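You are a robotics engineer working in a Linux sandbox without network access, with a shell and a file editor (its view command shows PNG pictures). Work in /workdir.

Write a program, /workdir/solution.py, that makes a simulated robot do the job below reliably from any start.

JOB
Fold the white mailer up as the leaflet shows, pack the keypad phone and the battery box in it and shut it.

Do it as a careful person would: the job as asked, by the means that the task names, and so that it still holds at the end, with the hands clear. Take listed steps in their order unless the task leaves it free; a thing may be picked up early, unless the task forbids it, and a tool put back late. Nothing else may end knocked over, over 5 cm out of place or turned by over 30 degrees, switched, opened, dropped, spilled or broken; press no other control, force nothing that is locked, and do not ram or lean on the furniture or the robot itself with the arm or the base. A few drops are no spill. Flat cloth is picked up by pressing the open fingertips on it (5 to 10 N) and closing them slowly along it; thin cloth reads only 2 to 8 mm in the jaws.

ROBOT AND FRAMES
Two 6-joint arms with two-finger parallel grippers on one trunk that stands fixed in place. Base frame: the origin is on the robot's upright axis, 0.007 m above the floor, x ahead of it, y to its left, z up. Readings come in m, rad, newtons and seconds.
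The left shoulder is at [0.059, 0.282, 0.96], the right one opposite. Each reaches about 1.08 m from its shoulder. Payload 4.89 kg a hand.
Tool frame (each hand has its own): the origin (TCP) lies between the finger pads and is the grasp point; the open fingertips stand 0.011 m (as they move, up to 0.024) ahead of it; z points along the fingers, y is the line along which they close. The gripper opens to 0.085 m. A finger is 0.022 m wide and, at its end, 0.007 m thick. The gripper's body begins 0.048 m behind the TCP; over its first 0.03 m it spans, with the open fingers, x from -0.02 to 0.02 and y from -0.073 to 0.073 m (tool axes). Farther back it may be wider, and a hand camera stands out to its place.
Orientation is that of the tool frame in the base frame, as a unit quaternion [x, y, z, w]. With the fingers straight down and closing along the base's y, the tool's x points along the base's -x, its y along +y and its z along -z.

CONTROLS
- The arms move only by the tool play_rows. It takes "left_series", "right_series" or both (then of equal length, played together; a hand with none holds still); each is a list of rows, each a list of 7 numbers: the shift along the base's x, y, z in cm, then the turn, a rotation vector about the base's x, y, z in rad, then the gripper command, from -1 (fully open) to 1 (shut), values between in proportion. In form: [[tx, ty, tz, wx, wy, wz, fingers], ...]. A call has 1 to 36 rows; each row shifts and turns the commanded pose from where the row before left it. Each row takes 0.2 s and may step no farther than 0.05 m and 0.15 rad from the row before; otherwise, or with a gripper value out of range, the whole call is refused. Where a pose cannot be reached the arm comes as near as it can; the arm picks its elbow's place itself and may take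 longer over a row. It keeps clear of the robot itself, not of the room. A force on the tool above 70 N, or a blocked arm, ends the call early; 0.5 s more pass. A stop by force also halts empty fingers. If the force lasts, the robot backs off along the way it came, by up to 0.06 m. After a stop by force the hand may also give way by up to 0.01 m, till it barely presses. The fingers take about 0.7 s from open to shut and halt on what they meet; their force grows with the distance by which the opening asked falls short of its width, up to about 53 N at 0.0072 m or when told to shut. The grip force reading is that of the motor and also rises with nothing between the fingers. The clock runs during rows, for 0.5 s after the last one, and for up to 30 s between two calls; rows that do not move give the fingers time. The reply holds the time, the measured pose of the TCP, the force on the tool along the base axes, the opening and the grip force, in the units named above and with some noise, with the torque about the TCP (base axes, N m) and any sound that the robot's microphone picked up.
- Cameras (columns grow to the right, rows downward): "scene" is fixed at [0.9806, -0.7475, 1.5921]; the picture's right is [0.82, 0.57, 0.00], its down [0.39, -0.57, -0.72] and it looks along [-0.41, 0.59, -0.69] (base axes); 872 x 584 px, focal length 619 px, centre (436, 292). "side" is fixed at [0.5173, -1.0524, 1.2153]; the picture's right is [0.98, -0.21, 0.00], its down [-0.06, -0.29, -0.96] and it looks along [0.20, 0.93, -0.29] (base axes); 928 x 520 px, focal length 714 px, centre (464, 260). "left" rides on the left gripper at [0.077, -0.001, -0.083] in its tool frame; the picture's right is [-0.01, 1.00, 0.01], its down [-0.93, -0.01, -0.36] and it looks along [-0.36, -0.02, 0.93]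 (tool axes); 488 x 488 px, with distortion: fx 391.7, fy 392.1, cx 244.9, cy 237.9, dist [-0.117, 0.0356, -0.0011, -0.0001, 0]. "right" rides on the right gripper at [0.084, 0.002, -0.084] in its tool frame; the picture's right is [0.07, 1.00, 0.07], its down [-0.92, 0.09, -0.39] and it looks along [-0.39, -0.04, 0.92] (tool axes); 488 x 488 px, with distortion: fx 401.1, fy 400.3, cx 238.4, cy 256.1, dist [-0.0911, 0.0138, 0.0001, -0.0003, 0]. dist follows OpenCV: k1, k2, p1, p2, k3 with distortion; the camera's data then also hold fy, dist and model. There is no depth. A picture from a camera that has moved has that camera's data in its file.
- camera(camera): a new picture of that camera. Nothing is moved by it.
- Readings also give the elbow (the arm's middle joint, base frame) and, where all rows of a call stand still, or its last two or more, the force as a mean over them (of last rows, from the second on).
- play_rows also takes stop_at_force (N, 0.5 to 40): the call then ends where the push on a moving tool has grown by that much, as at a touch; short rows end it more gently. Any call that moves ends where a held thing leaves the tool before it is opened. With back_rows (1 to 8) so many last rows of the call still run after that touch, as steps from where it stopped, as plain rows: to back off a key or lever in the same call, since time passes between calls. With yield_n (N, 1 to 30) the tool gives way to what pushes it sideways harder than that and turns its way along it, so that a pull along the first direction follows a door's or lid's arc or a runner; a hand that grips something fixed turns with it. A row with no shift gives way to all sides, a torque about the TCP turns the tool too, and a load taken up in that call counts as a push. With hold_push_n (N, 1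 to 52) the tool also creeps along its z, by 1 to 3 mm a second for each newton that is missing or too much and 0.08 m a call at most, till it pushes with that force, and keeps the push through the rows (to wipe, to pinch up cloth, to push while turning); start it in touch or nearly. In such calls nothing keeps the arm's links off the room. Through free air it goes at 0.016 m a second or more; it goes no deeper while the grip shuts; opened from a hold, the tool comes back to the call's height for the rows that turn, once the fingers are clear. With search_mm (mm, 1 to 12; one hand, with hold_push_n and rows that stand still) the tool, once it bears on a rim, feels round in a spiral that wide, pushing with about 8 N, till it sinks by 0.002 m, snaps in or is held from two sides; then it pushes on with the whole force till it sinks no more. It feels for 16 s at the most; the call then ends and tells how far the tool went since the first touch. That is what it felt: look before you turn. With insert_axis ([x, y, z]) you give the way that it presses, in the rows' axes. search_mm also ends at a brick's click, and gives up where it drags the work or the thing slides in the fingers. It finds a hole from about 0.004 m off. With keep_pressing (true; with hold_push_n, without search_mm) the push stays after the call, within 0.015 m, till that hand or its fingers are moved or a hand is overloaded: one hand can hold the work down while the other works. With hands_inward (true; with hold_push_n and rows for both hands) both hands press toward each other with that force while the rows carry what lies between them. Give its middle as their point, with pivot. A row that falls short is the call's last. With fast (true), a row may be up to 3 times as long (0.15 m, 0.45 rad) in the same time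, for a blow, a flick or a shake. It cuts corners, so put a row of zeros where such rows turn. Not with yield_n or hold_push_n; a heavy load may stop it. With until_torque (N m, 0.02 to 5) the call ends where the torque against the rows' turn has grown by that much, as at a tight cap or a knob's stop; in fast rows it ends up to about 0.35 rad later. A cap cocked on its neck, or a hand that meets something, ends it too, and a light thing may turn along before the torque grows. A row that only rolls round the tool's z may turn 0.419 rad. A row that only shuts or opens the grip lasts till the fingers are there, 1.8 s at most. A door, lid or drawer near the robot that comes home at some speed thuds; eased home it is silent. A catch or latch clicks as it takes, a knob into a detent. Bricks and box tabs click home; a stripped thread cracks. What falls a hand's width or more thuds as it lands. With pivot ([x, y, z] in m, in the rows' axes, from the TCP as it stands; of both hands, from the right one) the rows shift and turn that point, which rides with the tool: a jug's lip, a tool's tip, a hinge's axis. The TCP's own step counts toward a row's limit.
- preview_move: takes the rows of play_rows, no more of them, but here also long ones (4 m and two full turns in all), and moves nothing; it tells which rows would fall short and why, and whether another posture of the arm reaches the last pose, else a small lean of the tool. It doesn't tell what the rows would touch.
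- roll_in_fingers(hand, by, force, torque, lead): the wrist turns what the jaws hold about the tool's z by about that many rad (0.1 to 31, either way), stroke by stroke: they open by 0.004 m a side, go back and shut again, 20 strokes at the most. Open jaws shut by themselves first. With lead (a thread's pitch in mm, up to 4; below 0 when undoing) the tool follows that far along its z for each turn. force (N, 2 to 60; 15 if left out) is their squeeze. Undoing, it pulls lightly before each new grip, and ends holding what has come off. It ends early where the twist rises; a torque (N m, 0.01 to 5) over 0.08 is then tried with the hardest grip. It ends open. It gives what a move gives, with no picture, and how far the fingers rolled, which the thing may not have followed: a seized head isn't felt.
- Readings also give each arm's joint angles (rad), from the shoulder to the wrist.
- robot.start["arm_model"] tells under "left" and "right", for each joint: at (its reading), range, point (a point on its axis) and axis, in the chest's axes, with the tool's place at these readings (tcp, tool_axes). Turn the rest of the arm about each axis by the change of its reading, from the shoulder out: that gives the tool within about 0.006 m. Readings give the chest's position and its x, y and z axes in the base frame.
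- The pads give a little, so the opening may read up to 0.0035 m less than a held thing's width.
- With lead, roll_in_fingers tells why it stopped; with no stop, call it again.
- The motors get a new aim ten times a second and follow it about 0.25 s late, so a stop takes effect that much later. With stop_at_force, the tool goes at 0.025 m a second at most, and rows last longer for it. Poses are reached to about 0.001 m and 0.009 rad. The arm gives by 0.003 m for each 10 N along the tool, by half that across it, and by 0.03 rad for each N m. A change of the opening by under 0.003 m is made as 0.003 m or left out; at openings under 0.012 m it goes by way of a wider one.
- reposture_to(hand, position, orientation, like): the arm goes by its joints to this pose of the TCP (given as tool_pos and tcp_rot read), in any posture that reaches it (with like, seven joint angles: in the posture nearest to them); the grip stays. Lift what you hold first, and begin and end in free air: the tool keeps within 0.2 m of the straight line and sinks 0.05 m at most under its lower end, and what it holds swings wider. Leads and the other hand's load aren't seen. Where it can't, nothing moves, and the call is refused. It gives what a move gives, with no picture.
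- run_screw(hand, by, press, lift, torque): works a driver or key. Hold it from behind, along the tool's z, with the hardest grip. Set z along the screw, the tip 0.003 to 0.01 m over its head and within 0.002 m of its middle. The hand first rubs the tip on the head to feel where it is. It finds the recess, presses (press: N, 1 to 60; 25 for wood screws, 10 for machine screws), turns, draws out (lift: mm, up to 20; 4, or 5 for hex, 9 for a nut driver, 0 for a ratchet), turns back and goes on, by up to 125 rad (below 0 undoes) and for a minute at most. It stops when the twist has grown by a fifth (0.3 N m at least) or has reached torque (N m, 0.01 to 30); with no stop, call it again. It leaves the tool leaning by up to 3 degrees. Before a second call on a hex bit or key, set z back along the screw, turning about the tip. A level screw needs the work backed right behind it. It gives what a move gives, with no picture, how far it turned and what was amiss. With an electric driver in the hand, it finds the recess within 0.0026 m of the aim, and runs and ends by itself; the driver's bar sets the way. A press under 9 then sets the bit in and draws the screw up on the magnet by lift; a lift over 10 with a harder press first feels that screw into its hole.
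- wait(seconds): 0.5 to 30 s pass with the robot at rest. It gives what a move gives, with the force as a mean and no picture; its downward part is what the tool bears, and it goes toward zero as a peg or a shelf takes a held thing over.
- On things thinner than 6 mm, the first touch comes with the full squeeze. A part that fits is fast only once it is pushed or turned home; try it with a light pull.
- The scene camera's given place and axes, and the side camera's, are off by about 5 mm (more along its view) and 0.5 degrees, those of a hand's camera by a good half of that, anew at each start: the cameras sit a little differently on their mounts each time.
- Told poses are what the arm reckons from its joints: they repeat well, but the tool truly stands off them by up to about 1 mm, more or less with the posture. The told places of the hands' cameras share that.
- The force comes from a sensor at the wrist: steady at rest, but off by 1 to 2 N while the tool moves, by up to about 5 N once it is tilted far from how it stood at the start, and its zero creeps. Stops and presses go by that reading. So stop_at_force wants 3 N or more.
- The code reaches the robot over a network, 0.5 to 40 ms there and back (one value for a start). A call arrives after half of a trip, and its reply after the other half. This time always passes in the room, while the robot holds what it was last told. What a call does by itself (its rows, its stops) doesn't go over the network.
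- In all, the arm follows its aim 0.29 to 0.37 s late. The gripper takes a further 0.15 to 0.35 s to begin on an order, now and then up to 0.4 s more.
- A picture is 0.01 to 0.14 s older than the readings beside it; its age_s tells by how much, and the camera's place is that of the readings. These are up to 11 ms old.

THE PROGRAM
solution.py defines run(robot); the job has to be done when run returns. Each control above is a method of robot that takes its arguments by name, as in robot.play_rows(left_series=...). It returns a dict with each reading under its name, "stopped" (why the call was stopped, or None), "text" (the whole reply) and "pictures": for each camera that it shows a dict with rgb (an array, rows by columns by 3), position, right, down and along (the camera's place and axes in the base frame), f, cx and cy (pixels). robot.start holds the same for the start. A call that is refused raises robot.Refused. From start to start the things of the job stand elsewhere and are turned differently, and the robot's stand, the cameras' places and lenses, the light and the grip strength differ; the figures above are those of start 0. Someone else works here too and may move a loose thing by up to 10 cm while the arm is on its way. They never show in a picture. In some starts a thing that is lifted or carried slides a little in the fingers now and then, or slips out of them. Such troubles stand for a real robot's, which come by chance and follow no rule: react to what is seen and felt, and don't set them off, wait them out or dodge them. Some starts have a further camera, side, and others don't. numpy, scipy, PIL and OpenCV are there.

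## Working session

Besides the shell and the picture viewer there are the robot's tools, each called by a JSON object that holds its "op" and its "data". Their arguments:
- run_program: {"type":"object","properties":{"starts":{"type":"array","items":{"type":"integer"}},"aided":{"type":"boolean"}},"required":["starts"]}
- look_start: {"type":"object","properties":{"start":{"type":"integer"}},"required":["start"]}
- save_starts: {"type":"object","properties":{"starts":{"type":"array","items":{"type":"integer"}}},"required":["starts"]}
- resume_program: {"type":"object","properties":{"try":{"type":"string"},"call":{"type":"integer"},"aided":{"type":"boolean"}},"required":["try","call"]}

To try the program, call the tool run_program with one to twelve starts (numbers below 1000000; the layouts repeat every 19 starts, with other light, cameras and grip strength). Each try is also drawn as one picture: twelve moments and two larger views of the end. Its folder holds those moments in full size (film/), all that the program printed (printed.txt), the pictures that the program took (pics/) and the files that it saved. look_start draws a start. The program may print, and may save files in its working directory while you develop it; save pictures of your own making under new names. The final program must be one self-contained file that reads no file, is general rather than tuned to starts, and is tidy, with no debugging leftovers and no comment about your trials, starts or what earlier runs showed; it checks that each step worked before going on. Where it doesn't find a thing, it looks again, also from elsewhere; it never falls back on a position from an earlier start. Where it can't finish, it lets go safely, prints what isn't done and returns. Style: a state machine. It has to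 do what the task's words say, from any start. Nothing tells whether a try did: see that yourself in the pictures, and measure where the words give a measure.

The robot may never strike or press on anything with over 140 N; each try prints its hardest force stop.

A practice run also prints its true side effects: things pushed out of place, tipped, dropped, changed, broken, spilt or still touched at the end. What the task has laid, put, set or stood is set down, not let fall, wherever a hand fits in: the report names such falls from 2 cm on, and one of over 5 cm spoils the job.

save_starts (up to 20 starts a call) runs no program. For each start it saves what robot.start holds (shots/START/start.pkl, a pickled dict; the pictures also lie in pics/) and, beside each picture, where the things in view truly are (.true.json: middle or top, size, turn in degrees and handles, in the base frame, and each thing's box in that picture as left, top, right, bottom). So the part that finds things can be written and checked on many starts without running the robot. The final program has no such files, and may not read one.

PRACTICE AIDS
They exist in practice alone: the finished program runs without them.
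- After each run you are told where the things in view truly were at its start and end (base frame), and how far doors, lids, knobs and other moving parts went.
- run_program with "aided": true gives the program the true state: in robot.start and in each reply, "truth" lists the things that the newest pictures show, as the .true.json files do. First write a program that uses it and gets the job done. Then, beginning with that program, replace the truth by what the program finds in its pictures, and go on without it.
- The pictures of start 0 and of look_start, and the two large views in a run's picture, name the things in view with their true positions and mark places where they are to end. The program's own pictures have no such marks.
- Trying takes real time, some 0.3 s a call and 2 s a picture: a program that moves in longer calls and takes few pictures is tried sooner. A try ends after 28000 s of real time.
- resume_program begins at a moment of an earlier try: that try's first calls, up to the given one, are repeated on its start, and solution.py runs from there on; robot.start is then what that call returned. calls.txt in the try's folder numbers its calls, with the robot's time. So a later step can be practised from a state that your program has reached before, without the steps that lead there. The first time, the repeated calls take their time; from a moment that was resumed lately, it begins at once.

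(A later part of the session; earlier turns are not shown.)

```bash
cd /workdir && cat src/h_steps.py
```

```text
# ---------------------------------------------------------------- the job

Stage = namedtuple("Stage", "state side least")


def stages_led_by(lead):
    """The leaflet's steps: the state, the side that works, and the least angles (or count) that it must leave."""
    def ears(side):
        return {("front ear", side): 83, ("back ear", side): 83}

    return [Stage("lift_front", lead, {"front": 20}),
            Stage("raise_back", lead, {"back": 17}),
            Stage("fold_front", -lead, {"front": 79}),
            Stage("fold_back", lead, {"back": 79}),
            *(Stage("fold_ears", side, ears(side)) for side in (-lead, lead)),
            *(Stage("roll_side", side, {("outer", side): 80}) for side in (lead, -lead)),
            *(Stage("pack", 0, {"packed": count}) for count in (1, 2)),
            *(Stage("fold_wing", side, {("wing", side): 85}) for side in (-lead, lead)),
            Stage("fold_flap", lead, {"flap": 42}),
            Stage("tuck_flap", lead, {"lid": 72}),
            Stage("press_lid", lead, {"lid": 77})]


class Job(Bench):
    """The state machine: each state is a method that returns the name of the next, or None at the end."""

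    MOST_RECOVERIES, MOST_PLANS = 6, 10

    def __init__(self, robot):
        super().__init__(robot)
        self.state = "survey"
        self.visits = Counter()
        self.stages = []
        self.legs = []
        self.in_the_way = []
        self.cleared = []

    @property
    def side(self):
        return self.stages[0].side

    def advance(self):
        self.visits[self.state] += 1
        try:
            self.state = getattr(self, self.state)()
        except (Trouble, self.rig.robot.Refused) as trouble:
            print(f"{self.state}: {trouble}")
            self.state = "recover" if self.visits["recover"] < self.MOST_RECOVERIES else "give_up"

    def stage_is_done(self):
        reached = {**self.folds, "packed": len(self.packed)}
        return all(reached[name] >= least for name, least in self.stages[0].least.items())

    # ---- between the stages

    def check(self):
        """Go on to the next stage if the last look bears this one out."""
        if not self.stage_is_done():
            raise Trouble(f"{self.stages[0].state} did not take")
        self.stages.pop(0)
        self.visits.clear()
        return self.stages[0].state if self.stages else "finish"

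    def recover(self):
        """Let go, look at the work with both hands' cameras, and take the stage up again."""
        self.withdraw()
        if not self.stages:
            self.rest(*HANDS)
            return "survey"
        for side in sorted((-1, 1), key=lambda side: -self.rig.aim[HAND_OF_SIDE[side]][2]):
            self.step_aside(side, clearance=240)
        loose = ("floor", "front", "back") if self.folds["back"] < 45 else ("lid",)
        self.observe(*self.stages[0].least, *loose)
        return "check" if self.stage_is_done() else self.stages[0].state

    def give_up(self):
        self.withdraw()
        with contextlib.suppress(Trouble):
            self.rest(*HANDS)
        print("Not done:", ", ".join(stage.state.replace("_", " ") for stage in self.stages or stages_led_by(1)))

    def finish(self):
        print("The mailer is folded, packed and shut.")

    # ---- getting the flat blank into place

    def survey(self):
        """Find the flat blank, the table and the things to pack."""
        def spot_blank(views):
            heights = self.rig.shoulder_height - np.arange(120, 340, 50)
            blank, support = max((find_blank(view, heights) for view in views), key=lambda found: found[1])
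            if support > 0.5:
                self.box = blank
            return support > 0.5

        spotted = spot_blank(self.fixed_views())
        views = [self.overview(hand, self.box.to_base((*BLANK_MIDDLE, 0))) for hand in HANDS]
        self.rest(*HANDS)
        views += self.fixed_views()
        if not spotted and not spot_blank(views):
            raise Trouble("the flat mailer is not to be seen")
        self.box, _, support = fit_mailer(views, self.box, {}, reaches=(25, 16, 8, 4, 2), height=True,
                                          cameras=self.rig.cameras.values())
        if support < 0.5:
            raise Trouble("the cameras do not agree on the flat mailer")
        for view in views:
            view.learn_colours(self.box)
        self.table = Table(views, self.box)
        views = [self.view_table(side) for side in (-1, 1)] + views
        self.table = Table(views, self.box)
        for name in set(ITEM_LENGTHS) - self.note_items(views):
            self.locate(name)
        return "plan"

    def plan(self):
        """Choose the next move that brings the blank to where both arms can fold it."""
        movable = [name for name in self.items if name not in self.cleared]
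        self.in_the_way, self.legs = plan_slide(self.box, self.table, self.items, movable, self.rig.arm_base)
        if self.in_the_way:
            return "make_room"
        if not self.legs or self.visits["plan"] > self.MOST_PLANS:
            return "measure"
        return "drag_blank" if self.legs[0][0] is None else "slide_blank"

    def make_room(self):
        name = self.in_the_way[0]
        frames = [self.box] + [frame for _, leg in self.legs for frame in leg]
        self.rest(*HANDS)
        self.shift_item(name, covered(ELBOW_ROOM, frames))
        self.cleared.append(name)
        return "plan"

    def drag_blank(self):
        start, end = (frame.to_base((*BLANK_MIDDLE, CARD)) for frame in (self.box, self.legs[0][1][-1]))
        hand = self.drag(start, end, 10)
        self.box = self.legs[0][1][-1]
        self.look_at(hand, end, 420)
        self.observe()
        return "plan"

    def slide_blank(self):
        """Cage the blank between both hands' fingertips and take it along the plan's first leg."""
        rig, (cage, frames) = self.rig, self.legs[0]

        def caging(side, frame, slack, lift):
            pose = frame.pose((*(side * cage * (CAGE_CORNER + slack)), 0), headings[side])
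            pose = rig.within_reach(HAND_OF_SIDE[side], pose)
            return shifted(pose, z=tops[side] + sole(pose) + lift)

        def twist(side, heading):
            spots = [frame.pose((*(side * cage * CAGE_CORNER), 0), heading) for frame in frames]
            return max(abs(wrap(spot[3] - rig.easy_heading(HAND_OF_SIDE[side], spot))) for spot in spots)

        def both(way, **options):
            self.go_both({hand: way(side) for side, hand in HAND_OF_SIDE.items()}, **options)

        headings = {side: min((FRONT, BACK), key=lambda heading: twist(side, heading)) for side in (-1, 1)}
        tops = dict.fromkeys((-1, 1), self.box.origin[2])
        loose, tight = (7, 14), (0.8, 0.6)
        both(lambda side: self.way_to(HAND_OF_SIDE[side], caging(side, self.box, loose, 75), 75), still=1)
        if self.observe() > 10:
            return "plan"
        both(lambda side: [caging(side, self.box, loose, 14)])
        for side, hand in HAND_OF_SIDE.items():
            tops[side] = self.feel_top(hand, rig.aim[hand])

        # The fingertips brush the table so as not to ride over the card, and go slowly so as not to judder.
        both(lambda side: [caging(side, self.box, slack, -0.3) for slack in (loose, tight)], speed=25)
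        both(lambda side: [caging(side, frame, tight, -0.3) for frame in frames], speed=32)
        both(lambda side: [caging(side, frames[-1], (5, 5), lift) for lift in (1, 120)], still=1)
        self.box = frames[-1]
        self.observe()
        return "plan"

    def measure(self):
        """Fix the table's height by touch, and the blank's place and the cameras' mounts from close views."""
        rig, middle = self.rig, self.box.to_base((0, 30, 0))
        place = Places(*self.box.origin[:2], self.box.yaw, self.table, rig.arm_base)
        lead = min((-1, 1), key=place.strain)
        hand = HAND_OF_SIDE[lead]
        probe = rig.within_reach(hand, self.box.pose((0, 15, 15), FRONT))
        self.rest(OTHER[hand])
        self.go(hand, *self.way_to(hand, probe, 90))
        top = self.feel_top(hand, probe) - CARD
        views = []
        for hand in (hand, OTHER[hand]):
            views += [self.look_at(hand, middle, *stance) for stance in ((300, -75), (300, 75), (400, 0, 20))]
            self.rest(hand)
        self.box, _, support = fit_mailer(views + self.fixed_views(), Frame(*self.box.origin[:2], top, self.box.yaw), {},
                                          reaches=(10, 6, 3, 2, 2), cameras=rig.cameras.values())
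        if support < 0.7:
            raise Trouble("the flat mailer is not where it was")
        self.stages = stages_led_by(lead)
        self.visits.clear()
        return self.stages[0].state

    # ---- front and back wall

    def lift_front(self):
        """Lift the front wall off the table by the friction of a fingertip pressed against its edge."""
        side, hand = self.side, HAND_OF_SIDE[self.side]
        self.step_aside(-1, 1)
        self.observe()
        start = max(self.folds["front"], 0)

        def at(angle, squeeze):
            return self.at_front_edge(side, angle, squeeze, WALL_H * sin(start))

        above = shifted(at(start, -6), (0, 0, 10))
        self.go(hand, *self.way_to(hand, above, 90))
        level = self.feel_top(hand, above) - 1.2
        self.hold(-side, 0, 20, lean=30, force=48, turn=70)
        self.go(hand, shifted(above, z=level), shifted(at(start, 6.5), z=level), speed=14, still=2)
        self.go(hand, *(at(angle, 6.5) for angle in np.arange(start + 4, 73, 4)), speed=30, still=2)
        self.go(hand, shifted(self.rig.aim[hand], self.box.axes @ (0, -50, 0)), speed=70)
        self.let_go(-side)
        self.step_aside(-1, 1)
        self.folds["front"] = 30
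        self.observe("front")
        return "check"

    def raise_back(self):
        """With the back wall held flat, swing the floor up by the front wall, which breaks the back crease."""
        side, hand, front = self.side, HAND_OF_SIDE[self.side], self.folds["front"]
        self.hold(-side, 30, 92, lean=15, turn=70)
        way = [self.pushing(FRONT, side * 40, (-WALL_Y, CARD / 2) + 2 * WALL_Y * unit(angle),
                            angle + np.interp(angle, [0, 6, 66], [22, front, front + 10]), 48, 35, side * 22)
               for angle in range(0, 67, 6)]
        self.go(hand, *self.way_to(hand, shifted(way[0], self.box.axes @ (0, -32, 0)), 70))
        self.go(hand, *way, speed=100, still=10)
        self.go(hand, *way[-2:3:-1], shifted(way[4], self.box.axes @ (0, -30, 0)), speed=100)
        self.let_go(-side)
        self.step_aside(-side, clearance=130)
        self.hold_floor(side)
        self.folds["back"] = 26
        self.observe("front", "back")
        return "check"

    def fold_front(self):
        """Bend the front wall so far past upright that it springs back to upright."""
        side, hand = self.side, HAND_OF_SIDE[self.side]
        self.hold_floor(-side)
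        way = [self.pushing(FRONT, side * 45, (WALL_Y, CARD / 2), angle, 50, np.interp(angle, [30, 130], [35, 10]), side * 8)
               for angle in np.linspace(21, 148, 11)]
        self.go(hand, *self.way_to(hand, shifted(way[0], self.box.axes @ (0, -32, 0)), 90))
        self.go(hand, *way[:-3], speed=60)
        self.go(hand, *way[-3:], speed=18)
        self.rig.wait(6)
        self.go(hand, *way[-2:2:-1], speed=110)
        self.step_aside(side, clearance=120)
        self.folds["front"] = 84
        self.observe("front")
        return "check"

    def fold_back(self):
        """Raise the lid by its flap, then slide down behind it and bend the back wall far past upright."""
        side, hand = self.side, HAND_OF_SIDE[self.side]

        def behind(angle, radius):
            return self.pushing(BACK, -side * 10, (WALL_Y, CARD / 2), angle, radius, 0, side * 8)

        self.hold(-side, 137, -12, lean=32, force=37, turn=90)
        self.let_go(side)
        self.step_aside(side, clearance=120)
        rising = [self.under_flap(side, angle) for angle in range(10, 131, 10)]
        self.go(hand, shifted(rising[0], self.box.axes @ (side * 110, 0, 0)), rising[0])
        self.go(hand, *rising)
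        self.go(hand, behind(138, 150), behind(141, 100), behind(144, 52), behind(148, 50), speed=110)
        self.rig.wait(6)
        self.go(hand, behind(140, 52), behind(135, 170), *rising[:4:-1])
        self.go(hand, shifted(self.rig.aim[hand], self.box.axes @ (side * 130, 0, 0)), self.aside(side), still=1)
        self.let_go(-side)
        self.step_aside(-side)
        self.folds.update(floor=0, back=83)
        self.observe("front", "back")
        return "check"

    # ---- ears and side walls

    def fold_ears(self):
        side, hand = self.side, HAND_OF_SIDE[self.side]
        self.hold(-side, 38, -6, turn=90)
        for wall, start in (("back", -15), ("front", -30)):
            way = [self.behind_ear(wall, side, angle) for angle in range(start, 166, 15)]
            self.go(hand, *self.way_to(hand, shifted(way[0], self.box.axes @ (side * 40, 0, 3)), 75))
            self.go(hand, *way, speed=70)
            self.rig.wait(4)
            self.go(hand, *way[-2:-9:-1], speed=100)
            self.go(hand, shifted(way[-8], self.box.axes @ (side * 60, 0, 30)))
            self.folds[wall + " ear", side] = 93
        self.let_go(-side)
        self.step_aside(-1, 1)
        self.observe("front", "back", ("front ear", side), ("back ear", side))
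        return "check"

    def roll_side(self):
        """Raise a side's panels, roll the inner wall over the ears, and press its tabs into their slots."""
        rig, side = self.rig, self.side
        hand, helper = HAND_OF_SIDE[side], HAND_OF_SIDE[-side]
        first = not self.is_rolled(-side)
        self.grip_front(-side)
        if first:
            self.square_back_wall(side)

        # Tipping the box back by its front wall lets the finger under the flat panels.
        way = [self.behind_side(side, angle) for angle in np.linspace(13, 169, 18)]
        grip = rig.aim[helper]
        self.go_both({hand: self.way_to(hand, shifted(way[0], self.box.axes @ (0, -35, 0)), 75),
                      helper: [self.pitched(grip, WALL_Y, 0, -angle) for angle in range(3, 16, 3)]})
        self.go(hand, way[0], speed=60)
        self.go(helper, grip, speed=40)
        self.go(hand, *way, speed=100)

        self.go(hand, self.astride_side(side, -10, 6), speed=25, still=2)
        way = [self.astride_side(side, angle, 4 * (angle < 20)) for angle in (10, 30, 50, 65, 75, 83, 90)]
        pinch = shifted(way[-1], opening=6)
        rig.clicks = 0
        self.press_on(hand, *way[:3], speed=30)
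        for pose in way[3:-1]:
            self.press_on(hand, pose, speed=30)
        self.press_on(hand, pinch, speed=30, still=2)
        if rig.opening(hand) > 12:
            raise Trouble("the inner wall did not come down")

        # The palm presses on the wall's top while the fingers keep the inner wall over the slots.
        self.press_on(hand, shifted(pinch, z=self.box.origin[2] - 10), speed=20, still=2)
        self.folds.update(folded(("outer", side), 90), front=90, back=90)
        self.release(-side)
        if not rig.clicks:
            self.step_aside(-side)
            self.square_back_wall(-side)
            self.step_aside(-side)
        if first and rig.clicks:
            self.bend_lid_back(-side)
        self.press_on(hand, shifted(pinch, z=self.box.origin[2] + 11), speed=60)
        self.release(side, lift=70)
        self.step_aside(-1, 1)
        if not first:
            self.level_wall_top(-side)
        self.observe("lid", ("outer", side))
        return "check"

    # ---- packing

    def pack(self):
        """Lay the next thing lengthwise in the middle of the box."""
        name = next(name for name in ITEM_LENGTHS if name not in self.packed)
        side, heading, lean = grasp = self.get_at(name)
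        hand = HAND_OF_SIDE[side]
        self.step_aside(-side, clearance=240)
        self.pick(name, grasp)

        def at(x, y, z):
            return self.box.pose((x, y - 2.5, z), FRONT + side * 90, (side * lean * cos(heading), 0), self.rig.aim[hand][6])

        way = self.way_in(side, self.items[name])
        self.observe()
        self.carry(*(at(*point, CARRY_LIFT + 5) for point in way), at(*way[-1], 85), at(0, 0, 85), still=1)
        slid = np.clip(self.off_centre(hand, name) @ self.box.axes[:, 0], -25, 25)
        self.carry(at(-slid, 0, 85), at(-slid, 0, 50))
        self.set_down(19)
        self.step_aside(side)
        self.observe("lid")
        return "check"

    # ---- the lid

    def fold_wing(self):
        """While the other hand steadies the lid, bend a wing so far in that it springs back to square."""
        side, hand = self.side, HAND_OF_SIDE[self.side]
        self.grip_flap(-side, 63)
        way = [self.behind_wing(side, angle, self.folds["lid"]) for angle in range(-15, 166, 15)]
        self.go(hand, *(shifted(way[0], self.box.axes @ (side * x, 12, 0)) for x in (70, 0)), still=1)
        self.go(hand, *way, speed=65)
        self.rig.wait(4)
        self.go(hand, *way[-2:4:-1], speed=100)
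        self.go(hand, shifted(way[5], self.box.axes @ (side * 60, 0, 0)), self.aside(side))
        self.release_flap(-side, 63)
        self.folds["wing", side] = 93
        self.observe("lid", ("wing", side))
        return "check"

    def fold_flap(self):
        """Pinch the flap and turn it against the lid, which leans back meanwhile."""
        side, hand = self.side, HAND_OF_SIDE[self.side]
        self.hold_rim(-side)
        self.grip_flap(side, 44)
        for angles in np.linspace((self.folds["lid"], self.folds["flap"]), (-48, 96), 4)[1:]:
            self.press_on(hand, self.astride_flap(side, 44, 0, *angles), speed=40)
        self.rig.wait(5)
        self.press_on(hand, *(self.astride_flap(side, 44, 0, *angles) for angles in ((-30, 70), (-15, 54))), speed=60)
        self.release_flap(side, 44)
        self.folds.update(lid=-20, flap=54)
        self.observe("lid", "flap")
        return "check"

    def tuck_flap(self):
        """Bring the lid down between two fingers, the front one curling the flap in behind the front wall."""
        side, hand = self.side, HAND_OF_SIDE[self.side]
        self.hold_rim(-side)
        way = [self.astride_lid(side, lid, flap, -8, widest=0)
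               for lid, flap in np.linspace((self.folds["lid"], self.folds["flap"]), (10, 63), 4)]
        self.go(hand, *self.way_to(hand, shifted(way[0], self.box.axes @ (0, 14, 0)), 235))
        self.go(hand, *way, speed=50)
        self.go(hand, self.astride_lid(side, 10, 63, -8, 30), speed=25, still=1)
        for lid, flap, lean, slack in ((20, 68, -5, 20), (30, 78, 0, 10), (38, 92, 5, 3), (43, 108, 9, 0),
                                       (48, 123, 13, 0), (58, 124, 19, 0), (68, 120, 24, 0)):
            self.press_on(hand, self.astride_lid(side, lid, flap, lean, slack), speed=25)
        for lid, opening, lean in ((76, 48, 8), (80, 70, 3), (89, 70, -3)):
            self.press_on(hand, self.on_lid(side, lid, 64, opening, lean), speed=20)
        self.go(hand, shifted(self.rig.aim[hand], (0, 0, 70)), speed=80)
        self.let_go(-side)
        self.step_aside(-1, 1)
        self.folds.update(lid=88, flap=90)
        self.observe("lid", "flap")
        return "check"

    def press_lid(self):
        side, hand = self.side, HAND_OF_SIDE[self.side]
        home = self.on_lid(side, 90, 92, 0, 0)
        self.go(hand, *self.way_to(hand, shifted(home, (0, 0, 30)), 130), still=1)
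        self.go(hand, shifted(home, (0, 0, -8)), speed=30)
        self.rig.wait(3)
        if self.rig.pose(hand)[2] > home[2]:
            raise Trouble("the lid does not go down flush")
        self.step_aside(side)
        self.folds.update(lid=91, flap=86)
        self.observe("lid")
        return "check"


def run(robot):
    job = Job(robot)
    while job.state:
        job.advance()
```

```bash
cd /workdir && cat src/g_bench.py src/f_poses.py
```

```text
# ---------------------------------------------------------------- skills

CARRY_LIFT = 24.0
GRIPS = {"phone": (22.0, 1.5), "battery box": (1.8, 0.4)}  # force in newtons, step toward it


class Bench(Poses):
    """What is known of the work, and the looks and moves that several states share."""

    def __init__(self, robot):
        self.rig = Rig(robot)
        super().__init__(Frame(np.mean(UPRIGHT_REACH), 0, self.rig.shoulder_height - 200, FRONT))
        self.table = None
        self.items = {}
        self.packed = set()
        self.pressing = set()
        self.steadying = None
        self.carrying = None

    # ---- moving

    def go(self, hand, *poses, **options):
        self.go_both({hand: poses}, **options)

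    def go_both(self, ways, **options):
        if not self.rig.move_hands(ways, **options):
            raise Trouble("a hand did not get through: " + str(self.rig.reading["stopped"] or "out of reach"))
        for hand in ways:
            if self.rig.aim[hand][2] > self.box.origin[2] + 68 and np.linalg.norm(self.rig.force(hand)) < 2.5:
                self.rig.trim(hand)

    def press_on(self, hand, *poses, **options):
        """Follow poses along which card may slip between the fingers.

        The robot takes that for a loss and stops, which also ends the other hand's press; both are taken up again.
        """
        rig, other, poses = self.rig, OTHER[hand], list(poses)
        press = rig.aim[other]
        for _ in range(6):
            if rig.move(hand, *poses, **options):
                return
            if "left the tool" not in str(rig.reading["stopped"]):
                break
            passed = np.argmin([np.linalg.norm(pose[:3] - rig.aim[hand][:3]) for pose in poses])
            poses = poses[min(passed + 1, len(poses) - 1):]
            if rig.aim[other][2] > press[2] + 5:
                rig.move(other, press, speed=40)
        raise Trouble("a hand did not get through: " + str(rig.reading["stopped"] or "out of reach"))

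    @property
    def headroom(self):
        """The height at which a hand passes over the mailer."""
        return 235 if self.folds["back"] > 45 else 100

    def way_to(self, hand, pose, clearance):
        """Up to a height over the table, across, and down to the pose."""
        aim, level = self.rig.aim[hand], self.box.origin[2] + clearance
        return [shifted(aim, z=max(aim[2], level)), shifted(pose, z=max(pose[2], level)), pose]

    def step_aside(self, *sides, clearance=100):
        ways = {HAND_OF_SIDE[side]: self.way_to(HAND_OF_SIDE[side], self.aside(side), clearance) for side in sides}
        self.go_both(ways, still=1)

    def rest(self, *hands):
        """Draw hands back in front of their shoulders."""
        poses = {hand: np.r_[self.rig.arm_base[hand] + (290, 0), self.rig.shoulder_height + 100, 180, 0, 0, 0]
                 for hand in hands}
        self.go_both({hand: self.way_to(hand, pose, 240) for hand, pose in poses.items()})

    def nearer_side(self, point):
        return min((-1, 1), key=lambda side: np.linalg.norm(point[:2] - self.rig.arm_base[HAND_OF_SIDE[side]]))

    def feel_top(self, hand, pose):
        """Lower the fingertips from a pose until they touch; the height of what they met."""
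        if self.rig.move(hand, shifted(pose, (0, 0, -35)), speed=12, stop_at_force=4):
            raise Trouble("the fingers did not find the table")
        return self.rig.pose(hand, pose[6])[2] - sole(pose)

    # ---- looking

    def fixed_views(self):
        return [self.rig.look(camera) for camera in self.rig.cameras if camera not in HANDS]

    def look_at(self, hand, target, distance, turn=0.0, lean=0.0, opening=0.0):
        """Bring a hand's camera over the target and take a picture."""
        heading = self.rig.easy_heading(hand, target) + turn
        pose = np.r_[target, heading, lean * unit(heading), opening]
        for _ in range(40):
            pose[:3] = target + tool_of(pose)[1].apply([0.3 * distance - 80, 0, 107 - 0.95 * distance])
            if self.rig.stretch(hand, pose) < 0.95:
                break
            pose[4:6] += unit(heading - turn)
        self.go(hand, *self.way_to(hand, pose, self.headroom), still=1)
        return self.rig.look(hand)

    def overview(self, hand, target):
        """A wide picture of the table round the target, or as near it as the arm easily gets."""
        out = target[:2] - self.rig.arm_base[hand]
        near = self.rig.arm_base[hand] + np.clip(np.hypot(*out), 480, 780) * unit(bearing(out))
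        self.rest(OTHER[hand])
        return self.look_at(hand, np.r_[near, target[2]], 520, lean=12, opening=85)

    def view_table(self, side, depth=220):
        """A wide picture of the table to one side of the mailer."""
        edge = self.table.edges[0]
        target = edge.to_base((edge.to_local(self.box.origin)[0] + side * 330, depth, 0))
        return self.overview(HAND_OF_SIDE[side], target)

    def note_items(self, views):
        """Note where the views first show each thing to pack; returns the names of those seen."""
        seen = {}
        for name, view in itertools.product(ITEM_LENGTHS, views):
            item = name not in seen and find_item(view, name, self.box.origin[2], self.table)
            if item:
                seen[name] = item
        self.items.update(seen)
        return set(seen)

    def locate(self, name):
        """Find a thing where it was last seen or, failing that, anywhere on the table."""
        def looks():
            if name in self.items:
                spot = self.items[name].frame.origin
                yield [self.look_at(HAND_OF_SIDE[self.choose_grasp(self.items[name])[0]], spot, 370, opening=85)]
            for hand in HANDS:
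                yield [self.overview(hand, self.box.origin)]
            for depth, side in itertools.product((120, 360), (-1, 1)):
                yield [self.view_table(side, depth), *self.fixed_views()]

        if not any(name in self.note_items(views) for views in looks()):
            raise Trouble(f"the {name} is not to be seen")
        return self.items[name]

    def observe(self, *free):
        """Bring the mailer's place, the named folds and its contents up to date; returns how far it has moved."""
        views = [self.rig.look(hand) for hand in HANDS if self.rig.aim[hand][2] > self.box.origin[2] + 65]
        box, folds, support = follow_mailer(views + self.fixed_views(), self.box, self.folds, free)
        if support < 0.62:
            raise Trouble("the mailer is not to be seen")
        moved = np.linalg.norm(box.origin - self.box.origin) + 2 * abs(wrap(box.yaw - self.box.yaw))
        self.box, self.folds = box, folds
        if self.is_rolled(-1, 1):
            self.packed |= {name for name in ITEM_LENGTHS for view in views if lies_inside(view, name, box)}
        return moved

    # ---- holding the mailer

    def bear_down(self, side, touch, force, clearance, swerve=0.0):
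        """Go past the pose of first touch until the arm's give makes the force; then trim it and ease the sideways load."""
        rig, hand = self.rig, HAND_OF_SIDE[side]
        above = shifted(touch, self.box.axes @ (side * swerve, 0, 35))
        self.go(hand, *self.way_to(hand, above, clearance), still=2)
        wanted = rig.force(hand) + (0, 0, force)
        self.pressing.add(side)
        self.steadying = side
        self.go(hand, shifted(touch, (0, 0, 12)), shifted(touch, (0, 0, -force / 2.3)), speed=40, still=2)
        self.go(hand, shifted(rig.aim[hand], np.clip((0.28, 0.28, 0.4) * (rig.force(hand) - wanted), -6, 6)))

    def hold(self, side, x, y, lean=22, force=33, turn=0, clearance=90):
        """Press the flat card onto the table with one hand's shut fingertips."""
        pose = self.box.pose((side * x, y, CARD), FRONT + side * turn, (side * lean, 0))
        pose = self.rig.within_reach(HAND_OF_SIDE[side], pose)
        self.bear_down(side, shifted(pose, (0, 0, sole(pose))), force, clearance)

    def hold_floor(self, side):
        """Press the floor panel flat against the weight of the lid, unless that hand does so already."""
        if side not in self.pressing:
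            self.hold(side, 40, 18, force=38, clearance=140)
            self.folds["floor"] = 0

    def hold_rim(self, side):
        """Press the box onto the table by the top of a side wall, unless that hand does so already."""
        if side not in self.pressing:
            pose = self.box.pose((side * (SIDE_X + 5), -15, RIM_Z), FRONT + side * 90, (side * 17, 0))
            self.bear_down(side, pose, 33, 110, swerve=12)

    def let_go(self, side):
        """Unload a hand, if it presses, along the way in which it is loaded, and lift it."""
        if side in self.pressing:
            self.pressing.remove(side)
            hand = HAND_OF_SIDE[side]
            unloaded = np.r_[self.rig.pose(hand, 0)[:3], self.rig.aim[hand][3:]]
            self.go(hand, unloaded, shifted(unloaded, (0, 0, 12)), speed=50)

    def grip_front(self, side):
        """Take the front wall by its upper edge, however it leans, and keep it upright."""
        hand, out = HAND_OF_SIDE[side], WALL_H * cos(self.folds["front"])

        def at(y, z, opening):
            return self.box.pose((side * 45, -WALL_Y - y, z), FRONT + side * 90, (side * 12, 0), opening)

        self.steadying = side
        self.go(hand, *self.way_to(hand, at(out - 4, 75, 32), 80), still=1)
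        self.go(hand, at(out - 4, 38, 32), at(4, 30, 32), at(0, 30, 14), at(0, 30, 0), speed=80, still=3)

    def release(self, side, opening=30, lift=50):
        """Open the fingers that grip a wall, and draw them off it."""
        hand = HAND_OF_SIDE[side]
        self.press_on(hand, shifted(self.rig.aim[hand], opening=opening), still=2)
        self.press_on(hand, shifted(self.rig.aim[hand], (0, 0, lift)), speed=120)

    def grip_flap(self, side, depth):
        hand, angles = HAND_OF_SIDE[side], (self.folds["lid"], self.folds["flap"])
        self.go(hand, *self.way_to(hand, self.astride_flap(side, -20, 36, *angles), 235), still=1)
        self.go(hand, *(self.astride_flap(side, depth, opening, *angles) for opening in (20, 0)), speed=100, still=3)

    def release_flap(self, side, depth):
        hand = HAND_OF_SIDE[side]
        self.press_on(hand, shifted(self.rig.aim[hand], opening=26), still=2)
        self.press_on(hand, shifted(self.rig.aim[hand], back=depth + 25))
        self.step_aside(side, clearance=240)

    def square_back_wall(self, side):
        """Push the back wall upright from behind, by a wing of the lid."""
        def at(x, y):
            return self.box.pose((side * x, y, 122), FRONT, (side * 40, 0))

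        hand = HAND_OF_SIDE[side]
        behind = WALL_Y + 32 + 145 * cos(min(self.folds["back"], 80)) - 80 * sin(min(self.folds["lid"], 0))
        self.go(hand, at(180, behind))
        self.go(hand, at(108, behind), at(108, 54), speed=90, still=6)
        self.go(hand, at(108, behind), at(190, behind))

    def level_wall_top(self, side):
        """Press the inner edge of a rolled wall's top, which leaning ears may have kept from going fully home."""
        self.bear_down(side, self.box.pose((side * (SIDE_X - TOP_W + 1), -8, RIM_Z + CARD / 2), FRONT), 22, 110)
        self.let_go(side)
        self.step_aside(side)

    def bend_lid_back(self, side):
        """Bend the lid so that it stays leaning back, out of the packing hand's way."""
        hand = HAND_OF_SIDE[side]
        way = [self.before_lid(side, angle) for angle in range(-12, 49, 12)]
        self.go(hand, shifted(way[0], self.box.axes @ (0, -40, 0)), still=2)
        self.go(hand, *way, speed=90, still=10)
        self.go(hand, *way[::-1], self.aside(side))
        self.folds["lid"] = -20

    # ---- carrying things

    def way_in(self, side, item):
        """The points, in the mailer's frame, by which a side's hand brings a thing round the lid to the box."""
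        x, y = self.box.to_local(item.frame.origin)
        if y > 0:
            return [(side * 200, min(y, 280)), (side * 200, 0)]
        return [min(np.hypot(x, y), 190) * unit(bearing((x, y)))]

    def choose_grasp(self, item):
        """The side, the heading and the lean along the thing with which its long sides are best reached."""
        def awkwardness(grasp):
            side, heading, lean = grasp
            hand, pose = HAND_OF_SIDE[side], item.frame.pose((0, 0, 4), heading, (lean, 0))
            strain = abs(self.rig.stretch(hand, pose) - 0.6)
            twist = abs(wrap(pose[3] - self.rig.easy_heading(hand, pose)))
            across = -side * self.box.to_local(pose)[0] if self.is_rolled(-1, 1) else side * pose[1]
            gate = self.box.to_base((*self.way_in(side, item)[-1], 0))
            over_floor = self.is_rolled(-1, 1) and self.table.depth(gate) < 0
            return 180 * max(strain - 0.375, 0) + 0.2 * abs(lean) + twist / 2000 + (across + 250 * over_floor) / 800

        return min(itertools.product((-1, 1), (RIGHT, LEFT), range(-36, 37, 3)), key=awkwardness)

    def get_at(self, name):
        """Find a thing and choose its grasp; while it lies too far out for any, draw it nearer."""
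        for _ in range(4):
            item = self.locate(name)
            side, heading, lean = self.choose_grasp(item)
            if self.rig.stretch(HAND_OF_SIDE[side], item.frame.pose((0, 0, 4), heading, (lean, 0))) < 0.985:
                return side, heading, lean
            top = item.frame.to_base((0, 0, Item.HEIGHT))
            inward = np.r_[unit(bearing(self.rig.arm_base[HAND_OF_SIDE[side]] - top[:2])), 0]
            self.drag(top + 10 * inward, top + 80 * inward, 6)
        raise Trouble(f"the {name} is out of reach")

    def drag(self, start, end, force):
        """Press lightly on a thing's top and draw it along; it lags a little behind. Returns the hand that did it."""
        side = self.nearer_side((start + end) / 2)
        hand = HAND_OF_SIDE[side]
        self.rest(OTHER[hand])
        above = self.rig.within_reach(hand, np.r_[start + (0, 0, 18), self.rig.easy_heading(hand, start), 0, 0, 0])
        self.go(hand, *self.way_to(hand, above, self.headroom))
        self.bear_down(side, shifted(above, z=self.feel_top(hand, above) + sole(above)), force, 0)
        self.go(hand, shifted(self.rig.aim[hand], 1.25 * (end - start)), speed=40)
        self.let_go(side)
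        return hand

    def over_item(self, grasp, frame, height, opening):
        side, heading, lean = grasp
        pose = self.rig.within_reach(HAND_OF_SIDE[side], frame.pose((0, 0, 4), heading, (lean, 0), opening))
        return shifted(pose, z=frame.origin[2] + max(height, sole(pose) + 2))

    def grip_gently(self, hand, name):
        """Shut the fingers a little farther each time, until they hold the thing as hard as it safely bears.

        They make no small steps, so each time they begin from a wider opening.
        """
        (force, step), width = GRIPS[name], self.items[name].width
        for opening in np.arange(width + 1, width - 10 - force / 2, -step):
            for slack in (step + 3.8, 0):
                self.rig.move(hand, shifted(self.rig.aim[hand], opening=opening + slack), still=1)
            if self.rig.squeeze(hand) > force:
                return
        raise Trouble("there was nothing between the fingers")

    def off_centre(self, hand, name):
        """From between the fingertips to the middle of the thing there, along its length."""
        aim = self.rig.aim[hand]
        under = Frame(*aim[:2], aim[2] - max(4, sole(aim) + 2), aim[3])
        return under.axes[:, 0] * (reach_of(self.rig.look(hand), name, under) - self.items[name].length / 2)

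    def pick(self, name, grasp):
        """Take a thing by its long sides and lift it just clear of what else lies on the table."""
        hand, clearance = HAND_OF_SIDE[grasp[0]], self.headroom
        for _ in range(3):
            aimed_at = self.items[name].frame
            self.go(hand, *self.way_to(hand, self.over_item(grasp, aimed_at, 90, 85), clearance), still=1)
            self.note_items([self.rig.look(hand)])
            item, clearance = self.items[name], 90
            if np.linalg.norm(item.frame.origin - aimed_at.origin) < 12:
                break
        opening = min(85, item.width + 22)
        self.go(hand, self.over_item(grasp, item.frame, 32, opening))
        self.go(hand, self.over_item(grasp, item.frame, 4, opening), speed=25, stop_at_force=8)
        if np.linalg.norm(self.off_centre(hand, name)) > 16:
            raise Trouble(f"the {name} has been moved")
        self.grip_gently(hand, name)
        self.carrying = hand
        self.carry(shifted(self.rig.aim[hand], (0, 0, CARRY_LIFT)), speed=60)

    def carry(self, *poses, **options):
        self.go(self.carrying, *poses, **options)
        if self.rig.squeeze(self.carrying) < 0.4:
            raise Trouble("the thing has slipped out of the fingers")

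    def set_down(self, lowest):
        """Lower the carried thing until it rests, or to a height over the table, and open the fingers a little."""
        rig, hand, self.carrying = self.rig, self.carrying, None
        rig.move(hand, shifted(rig.aim[hand], z=self.box.origin[2] + lowest), speed=20, stop_at_force=4)
        self.press_on(hand, shifted(rig.aim[hand], (0, 0, 1), opening=min(85, rig.opening(hand) + 7)), still=2)
        self.go(hand, shifted(rig.aim[hand], (0, 0, 70)))

    def shift_item(self, name, taken):
        """Put a thing where an upright hand reaches it and it is clear of the taken points."""
        side, *_ = grasp = self.get_at(name)
        hand = HAND_OF_SIDE[side]
        self.rest(OTHER[hand])
        self.pick(name, grasp)
        item, held = self.items[name], self.rig.aim[hand]
        others = [other for key, other in self.items.items() if key != name and key not in self.packed]
        spot = free_spot(item, others, taken, self.table, self.rig.arm_base, side)
        turned = Frame(*spot.origin, spot.yaw - item.frame.yaw)
        self.carry(turned.pose((0, 0, held[2] - spot.origin[2]), held[3], held[4:6], held[6]))
        self.set_down(1)
        self.rest(hand)
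        item.frame = spot

    def withdraw(self):
        """Set down what is carried, let go of the card and draw back, last with the hand that steadies the mailer."""
        rig = self.rig
        for side in sorted((-1, 1), key=lambda side: side == self.steadying):
            hand = HAND_OF_SIDE[side]
            with contextlib.suppress(Trouble):
                self.let_go(side)
                if hand == self.carrying:
                    self.set_down(1)
                elif rig.opening(hand) > CARD / 2:
                    self.press_on(hand, shifted(rig.aim[hand], opening=min(85, rig.opening(hand) + 14)), still=2)
                if rig.aim[hand][2] < self.box.origin[2] + 190:
                    self.press_on(hand, shifted(rig.aim[hand], back=70), speed=80, still=2)
            rig.resync(hand, rig.aim[hand][6])


# ---------------------------------------------------------------- hand poses at the mailer
# A side is -1 for the mailer's left, which the left hand works, and 1 for its right.

class Poses:
    """Where the fingertips go for each fold, given the mailer's frame and the angles of its folds."""

    def __init__(self, box):
        self.box = box
        self.folds = dict.fromkeys(PANELS, 0.0)

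    def is_rolled(self, *sides):
        return all(self.folds["outer", side] > 80 for side in sides)

    def aside(self, side):
        """Where a hand waits beside the mailer, with its camera on it."""
        tip = (side * 200, -40, 270) if self.is_rolled(-1, 1) else (side * 180, -70, 200)
        return self.box.pose(tip, FRONT, (side * 32, -8))

    def pitched(self, pose, y, z, angle):
        """A pose turned toward the front about a line that runs along the mailer's x."""
        tcp, rot = tool_of(pose)
        pivot = self.box.to_base((0, y, z))
        turn = Rotation.from_rotvec(angle * self.box.axes[:, 0], degrees=True)
        return pose_of(pivot + turn.apply(tcp - pivot), turn * rot, pose[6])

    def at_front_edge(self, side, angle, squeeze, drop):
        """The shut fingers against the cut edge of the front wall, pushed toward its crease.

        Their tips reach below the edge by the drop; higher up the fingers are thicker.
        """
        y, z = (WALL_Y, CARD / 2) + (WALL_H - squeeze) * unit(angle) + CARD / 2 * unit(angle - 90)
        return self.box.pose((side * 26, -y - (11 if drop > 4 else 5), z - drop), FRONT + side * 90)

    def pushing(self, out, across, hinge, angle, radius, lean=0.0, side_lean=0.0):
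        """The pose in which the shut fingertips' corner lies against the outside of a panel folded to an angle.

        Flat, the panel runs from its hinge (distance, height) in the direction out.
        """
        corner = hinge + radius * unit(angle) + (CARD / 2 + 3) * unit(angle - 90)
        reach, height = corner - 3 * unit(90 - lean) + 8 * unit(-lean)
        sideways = np.abs(unit(out + 90))
        return self.box.pose((*(reach * unit(out) + across * sideways), height), FRONT if out == BACK else out,
                             lean * unit(out) + side_lean * sideways)

    def under_flap(self, side, angle):
        """Fingertips hooked under the side of the tuck flap, with lid and back wall raised to an angle."""
        y, z = (WALL_Y, 6) + 185 * unit(angle) + np.interp(angle, [0, 90, 130], [0, 12, 6]) * unit(angle - 90)
        x, lean = np.interp(angle, [10, 50, 120], [66, 55, 20]), np.interp(angle, [60, 120], [52, 15])
        return self.box.pose((side * x, y, z), FRONT, (side * lean, np.interp(angle, [50, 80, 120], [0, 10, 0])))

    def behind_ear(self, wall, side, angle):
        """The pose in which the shut fingertips touch the foot of an ear that is folded to an angle."""
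        if wall == "front":
            end, radius = -1, 36
            lean = np.interp(angle, [0, 60, 110, 160], [10, 25, 25, 15]), np.interp(angle, [0, 160], [-14, 8])
        else:
            end, radius = 1, np.interp(angle, [20, 90], [42, 36])
            lean = np.interp(angle, [20, 110, 160], [42, 28, 15]), np.interp(angle, [0, 90, 160], [0, -10, -16])
        normal = unit(angle - 90)
        x, y = (EAR_X, -WALL_Y) + radius * unit(angle) + (4.5 + np.abs(normal) @ (5, 8)) * normal
        pose = self.box.pose((side * x, -end * y, CARD + 3), FRONT, (side * lean[0], lean[1]))
        return shifted(pose, (0, 0, sole(pose)))

    def behind_side(self, side, angle):
        """Shut fingertips against the far end of a side's panels, which rise to 90 degrees and then bend over."""
        lean = np.interp(angle, [15, 50, 110, 170], [0, 20, 15, 5])
        if angle <= 90:
            point = (SIDE_X, CARD / 2) + 111 * unit(angle)
        else:
            point = (SIDE_X, CARD / 2 + WALL_H) + np.interp(angle, [90, 170], [52, 48]) * unit(angle)
        x, z = point + np.interp(angle, [0, 60, 90, 135, 170], [18, 13, 10, 8, 7]) * unit(angle - 90)
        y = np.interp(angle, [14, 35, 90], [-48, -38, 10])
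        return self.box.pose((side * x, y, z), FRONT, (side * lean, np.interp(angle, [30, 80], [-40, -35])))

    def astride_side(self, side, angle, slack):
        """One finger outside a side's outer wall, the other on its inner wall, which hangs in by an angle.

        Toward the end the inner finger draws upward, which helps the tabs over the floor.
        """
        lean, radius = np.interp(angle, [-10, 10, 60, 85], [4, 8, 8, 0]), np.interp(angle, [10, 55, 90], [42, 46, 33])
        inner = (SIDE_X - TOP_W, CARD / 2 + WALL_H) - radius * unit(angle) + CARD / 2 * unit(angle + 90)
        opening = (SIDE_X + CARD / 2 + slack - inner[0]) / cos(lean)
        x, z = inner + opening / 2 * unit(-lean)
        return self.box.pose((side * x, 12, z + 5), FRONT, (side * lean, -35), opening)

    def before_lid(self, side, angle):
        """Shut fingertips against the inside of the lid, which leans back from upright by an angle."""
        return self.pushing(FRONT, side * 20, (-WALL_Y - 2, WALL_H + CARD / 2), 90 + angle, 88, 20 - 0.4 * angle, side * 8)

    def swung(self, pose, lid, flap=0.0):
        """A pose given for the upright lid and flap, as it goes along when they fold by these angles."""
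        return self.pitched(self.pitched(pose, WALL_Y, RIM_Z + LID_L, flap), WALL_Y, RIM_Z, lid)

    def astride_flap(self, side, depth, opening, lid, flap=0.0):
        """Fingers over the flap's end by a depth."""
        pose = self.box.pose((side * 38, WALL_Y, RIM_Z + LID_L + FLAP_L - depth), FRONT + side * 90, (side * 8, 0), opening)
        return self.swung(pose, lid, flap)

    def behind_wing(self, side, angle, lid):
        """Shut fingertips against a wing of the lid that is folded to an angle."""
        lean = np.interp(angle, [20, 110, 160], [35, 28, 15]), np.interp(angle, [0, 90, 160], [0, -10, -16])
        normal = unit(angle - 90)
        x, y = (WING_X, -WALL_Y) + 37 * unit(angle) + (4.5 + np.abs(normal) @ (5, 8)) * normal
        return self.swung(self.box.pose((side * x, -y, RIM_Z + 58), FRONT, (side * lean[0], lean[1])), lid)

    def astride_lid(self, side, lid, flap, lean, slack=0.0, widest=70.0):
        """The front fingertip on the outside of the flap, the back one a slack behind the lid."""
        crease = (WALL_Y, RIM_Z) + LID_L * unit(90 + lid)
        front = crease + 34 * unit(90 + lid + flap) + (CARD / 2 + 5 * max(cos(lid + flap - lean), 0)) * unit(lid + flap)
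        opening = min(widest, (CARD / 2 + slack - (front - crease) @ unit(lid)) / cos(lean - lid))
        y, z = front + opening / 2 * unit(lean)
        return self.box.pose((0, y, z), FRONT + side * 90, (side * 3, -lean), opening)

    def on_lid(self, side, lid, distance, opening, lean):
        """The back fingertip on the outside of the lid, at a distance from its hinge."""
        touch = (WALL_Y, RIM_Z) + distance * unit(90 + lid) + CARD / 2 * unit(lid)
        y, z = touch + (5 if opening == 0 else -opening / 2) * unit(lean)
        return self.box.pose((0, y, z), FRONT + side * 90, (side * 3, -lean), opening)
```

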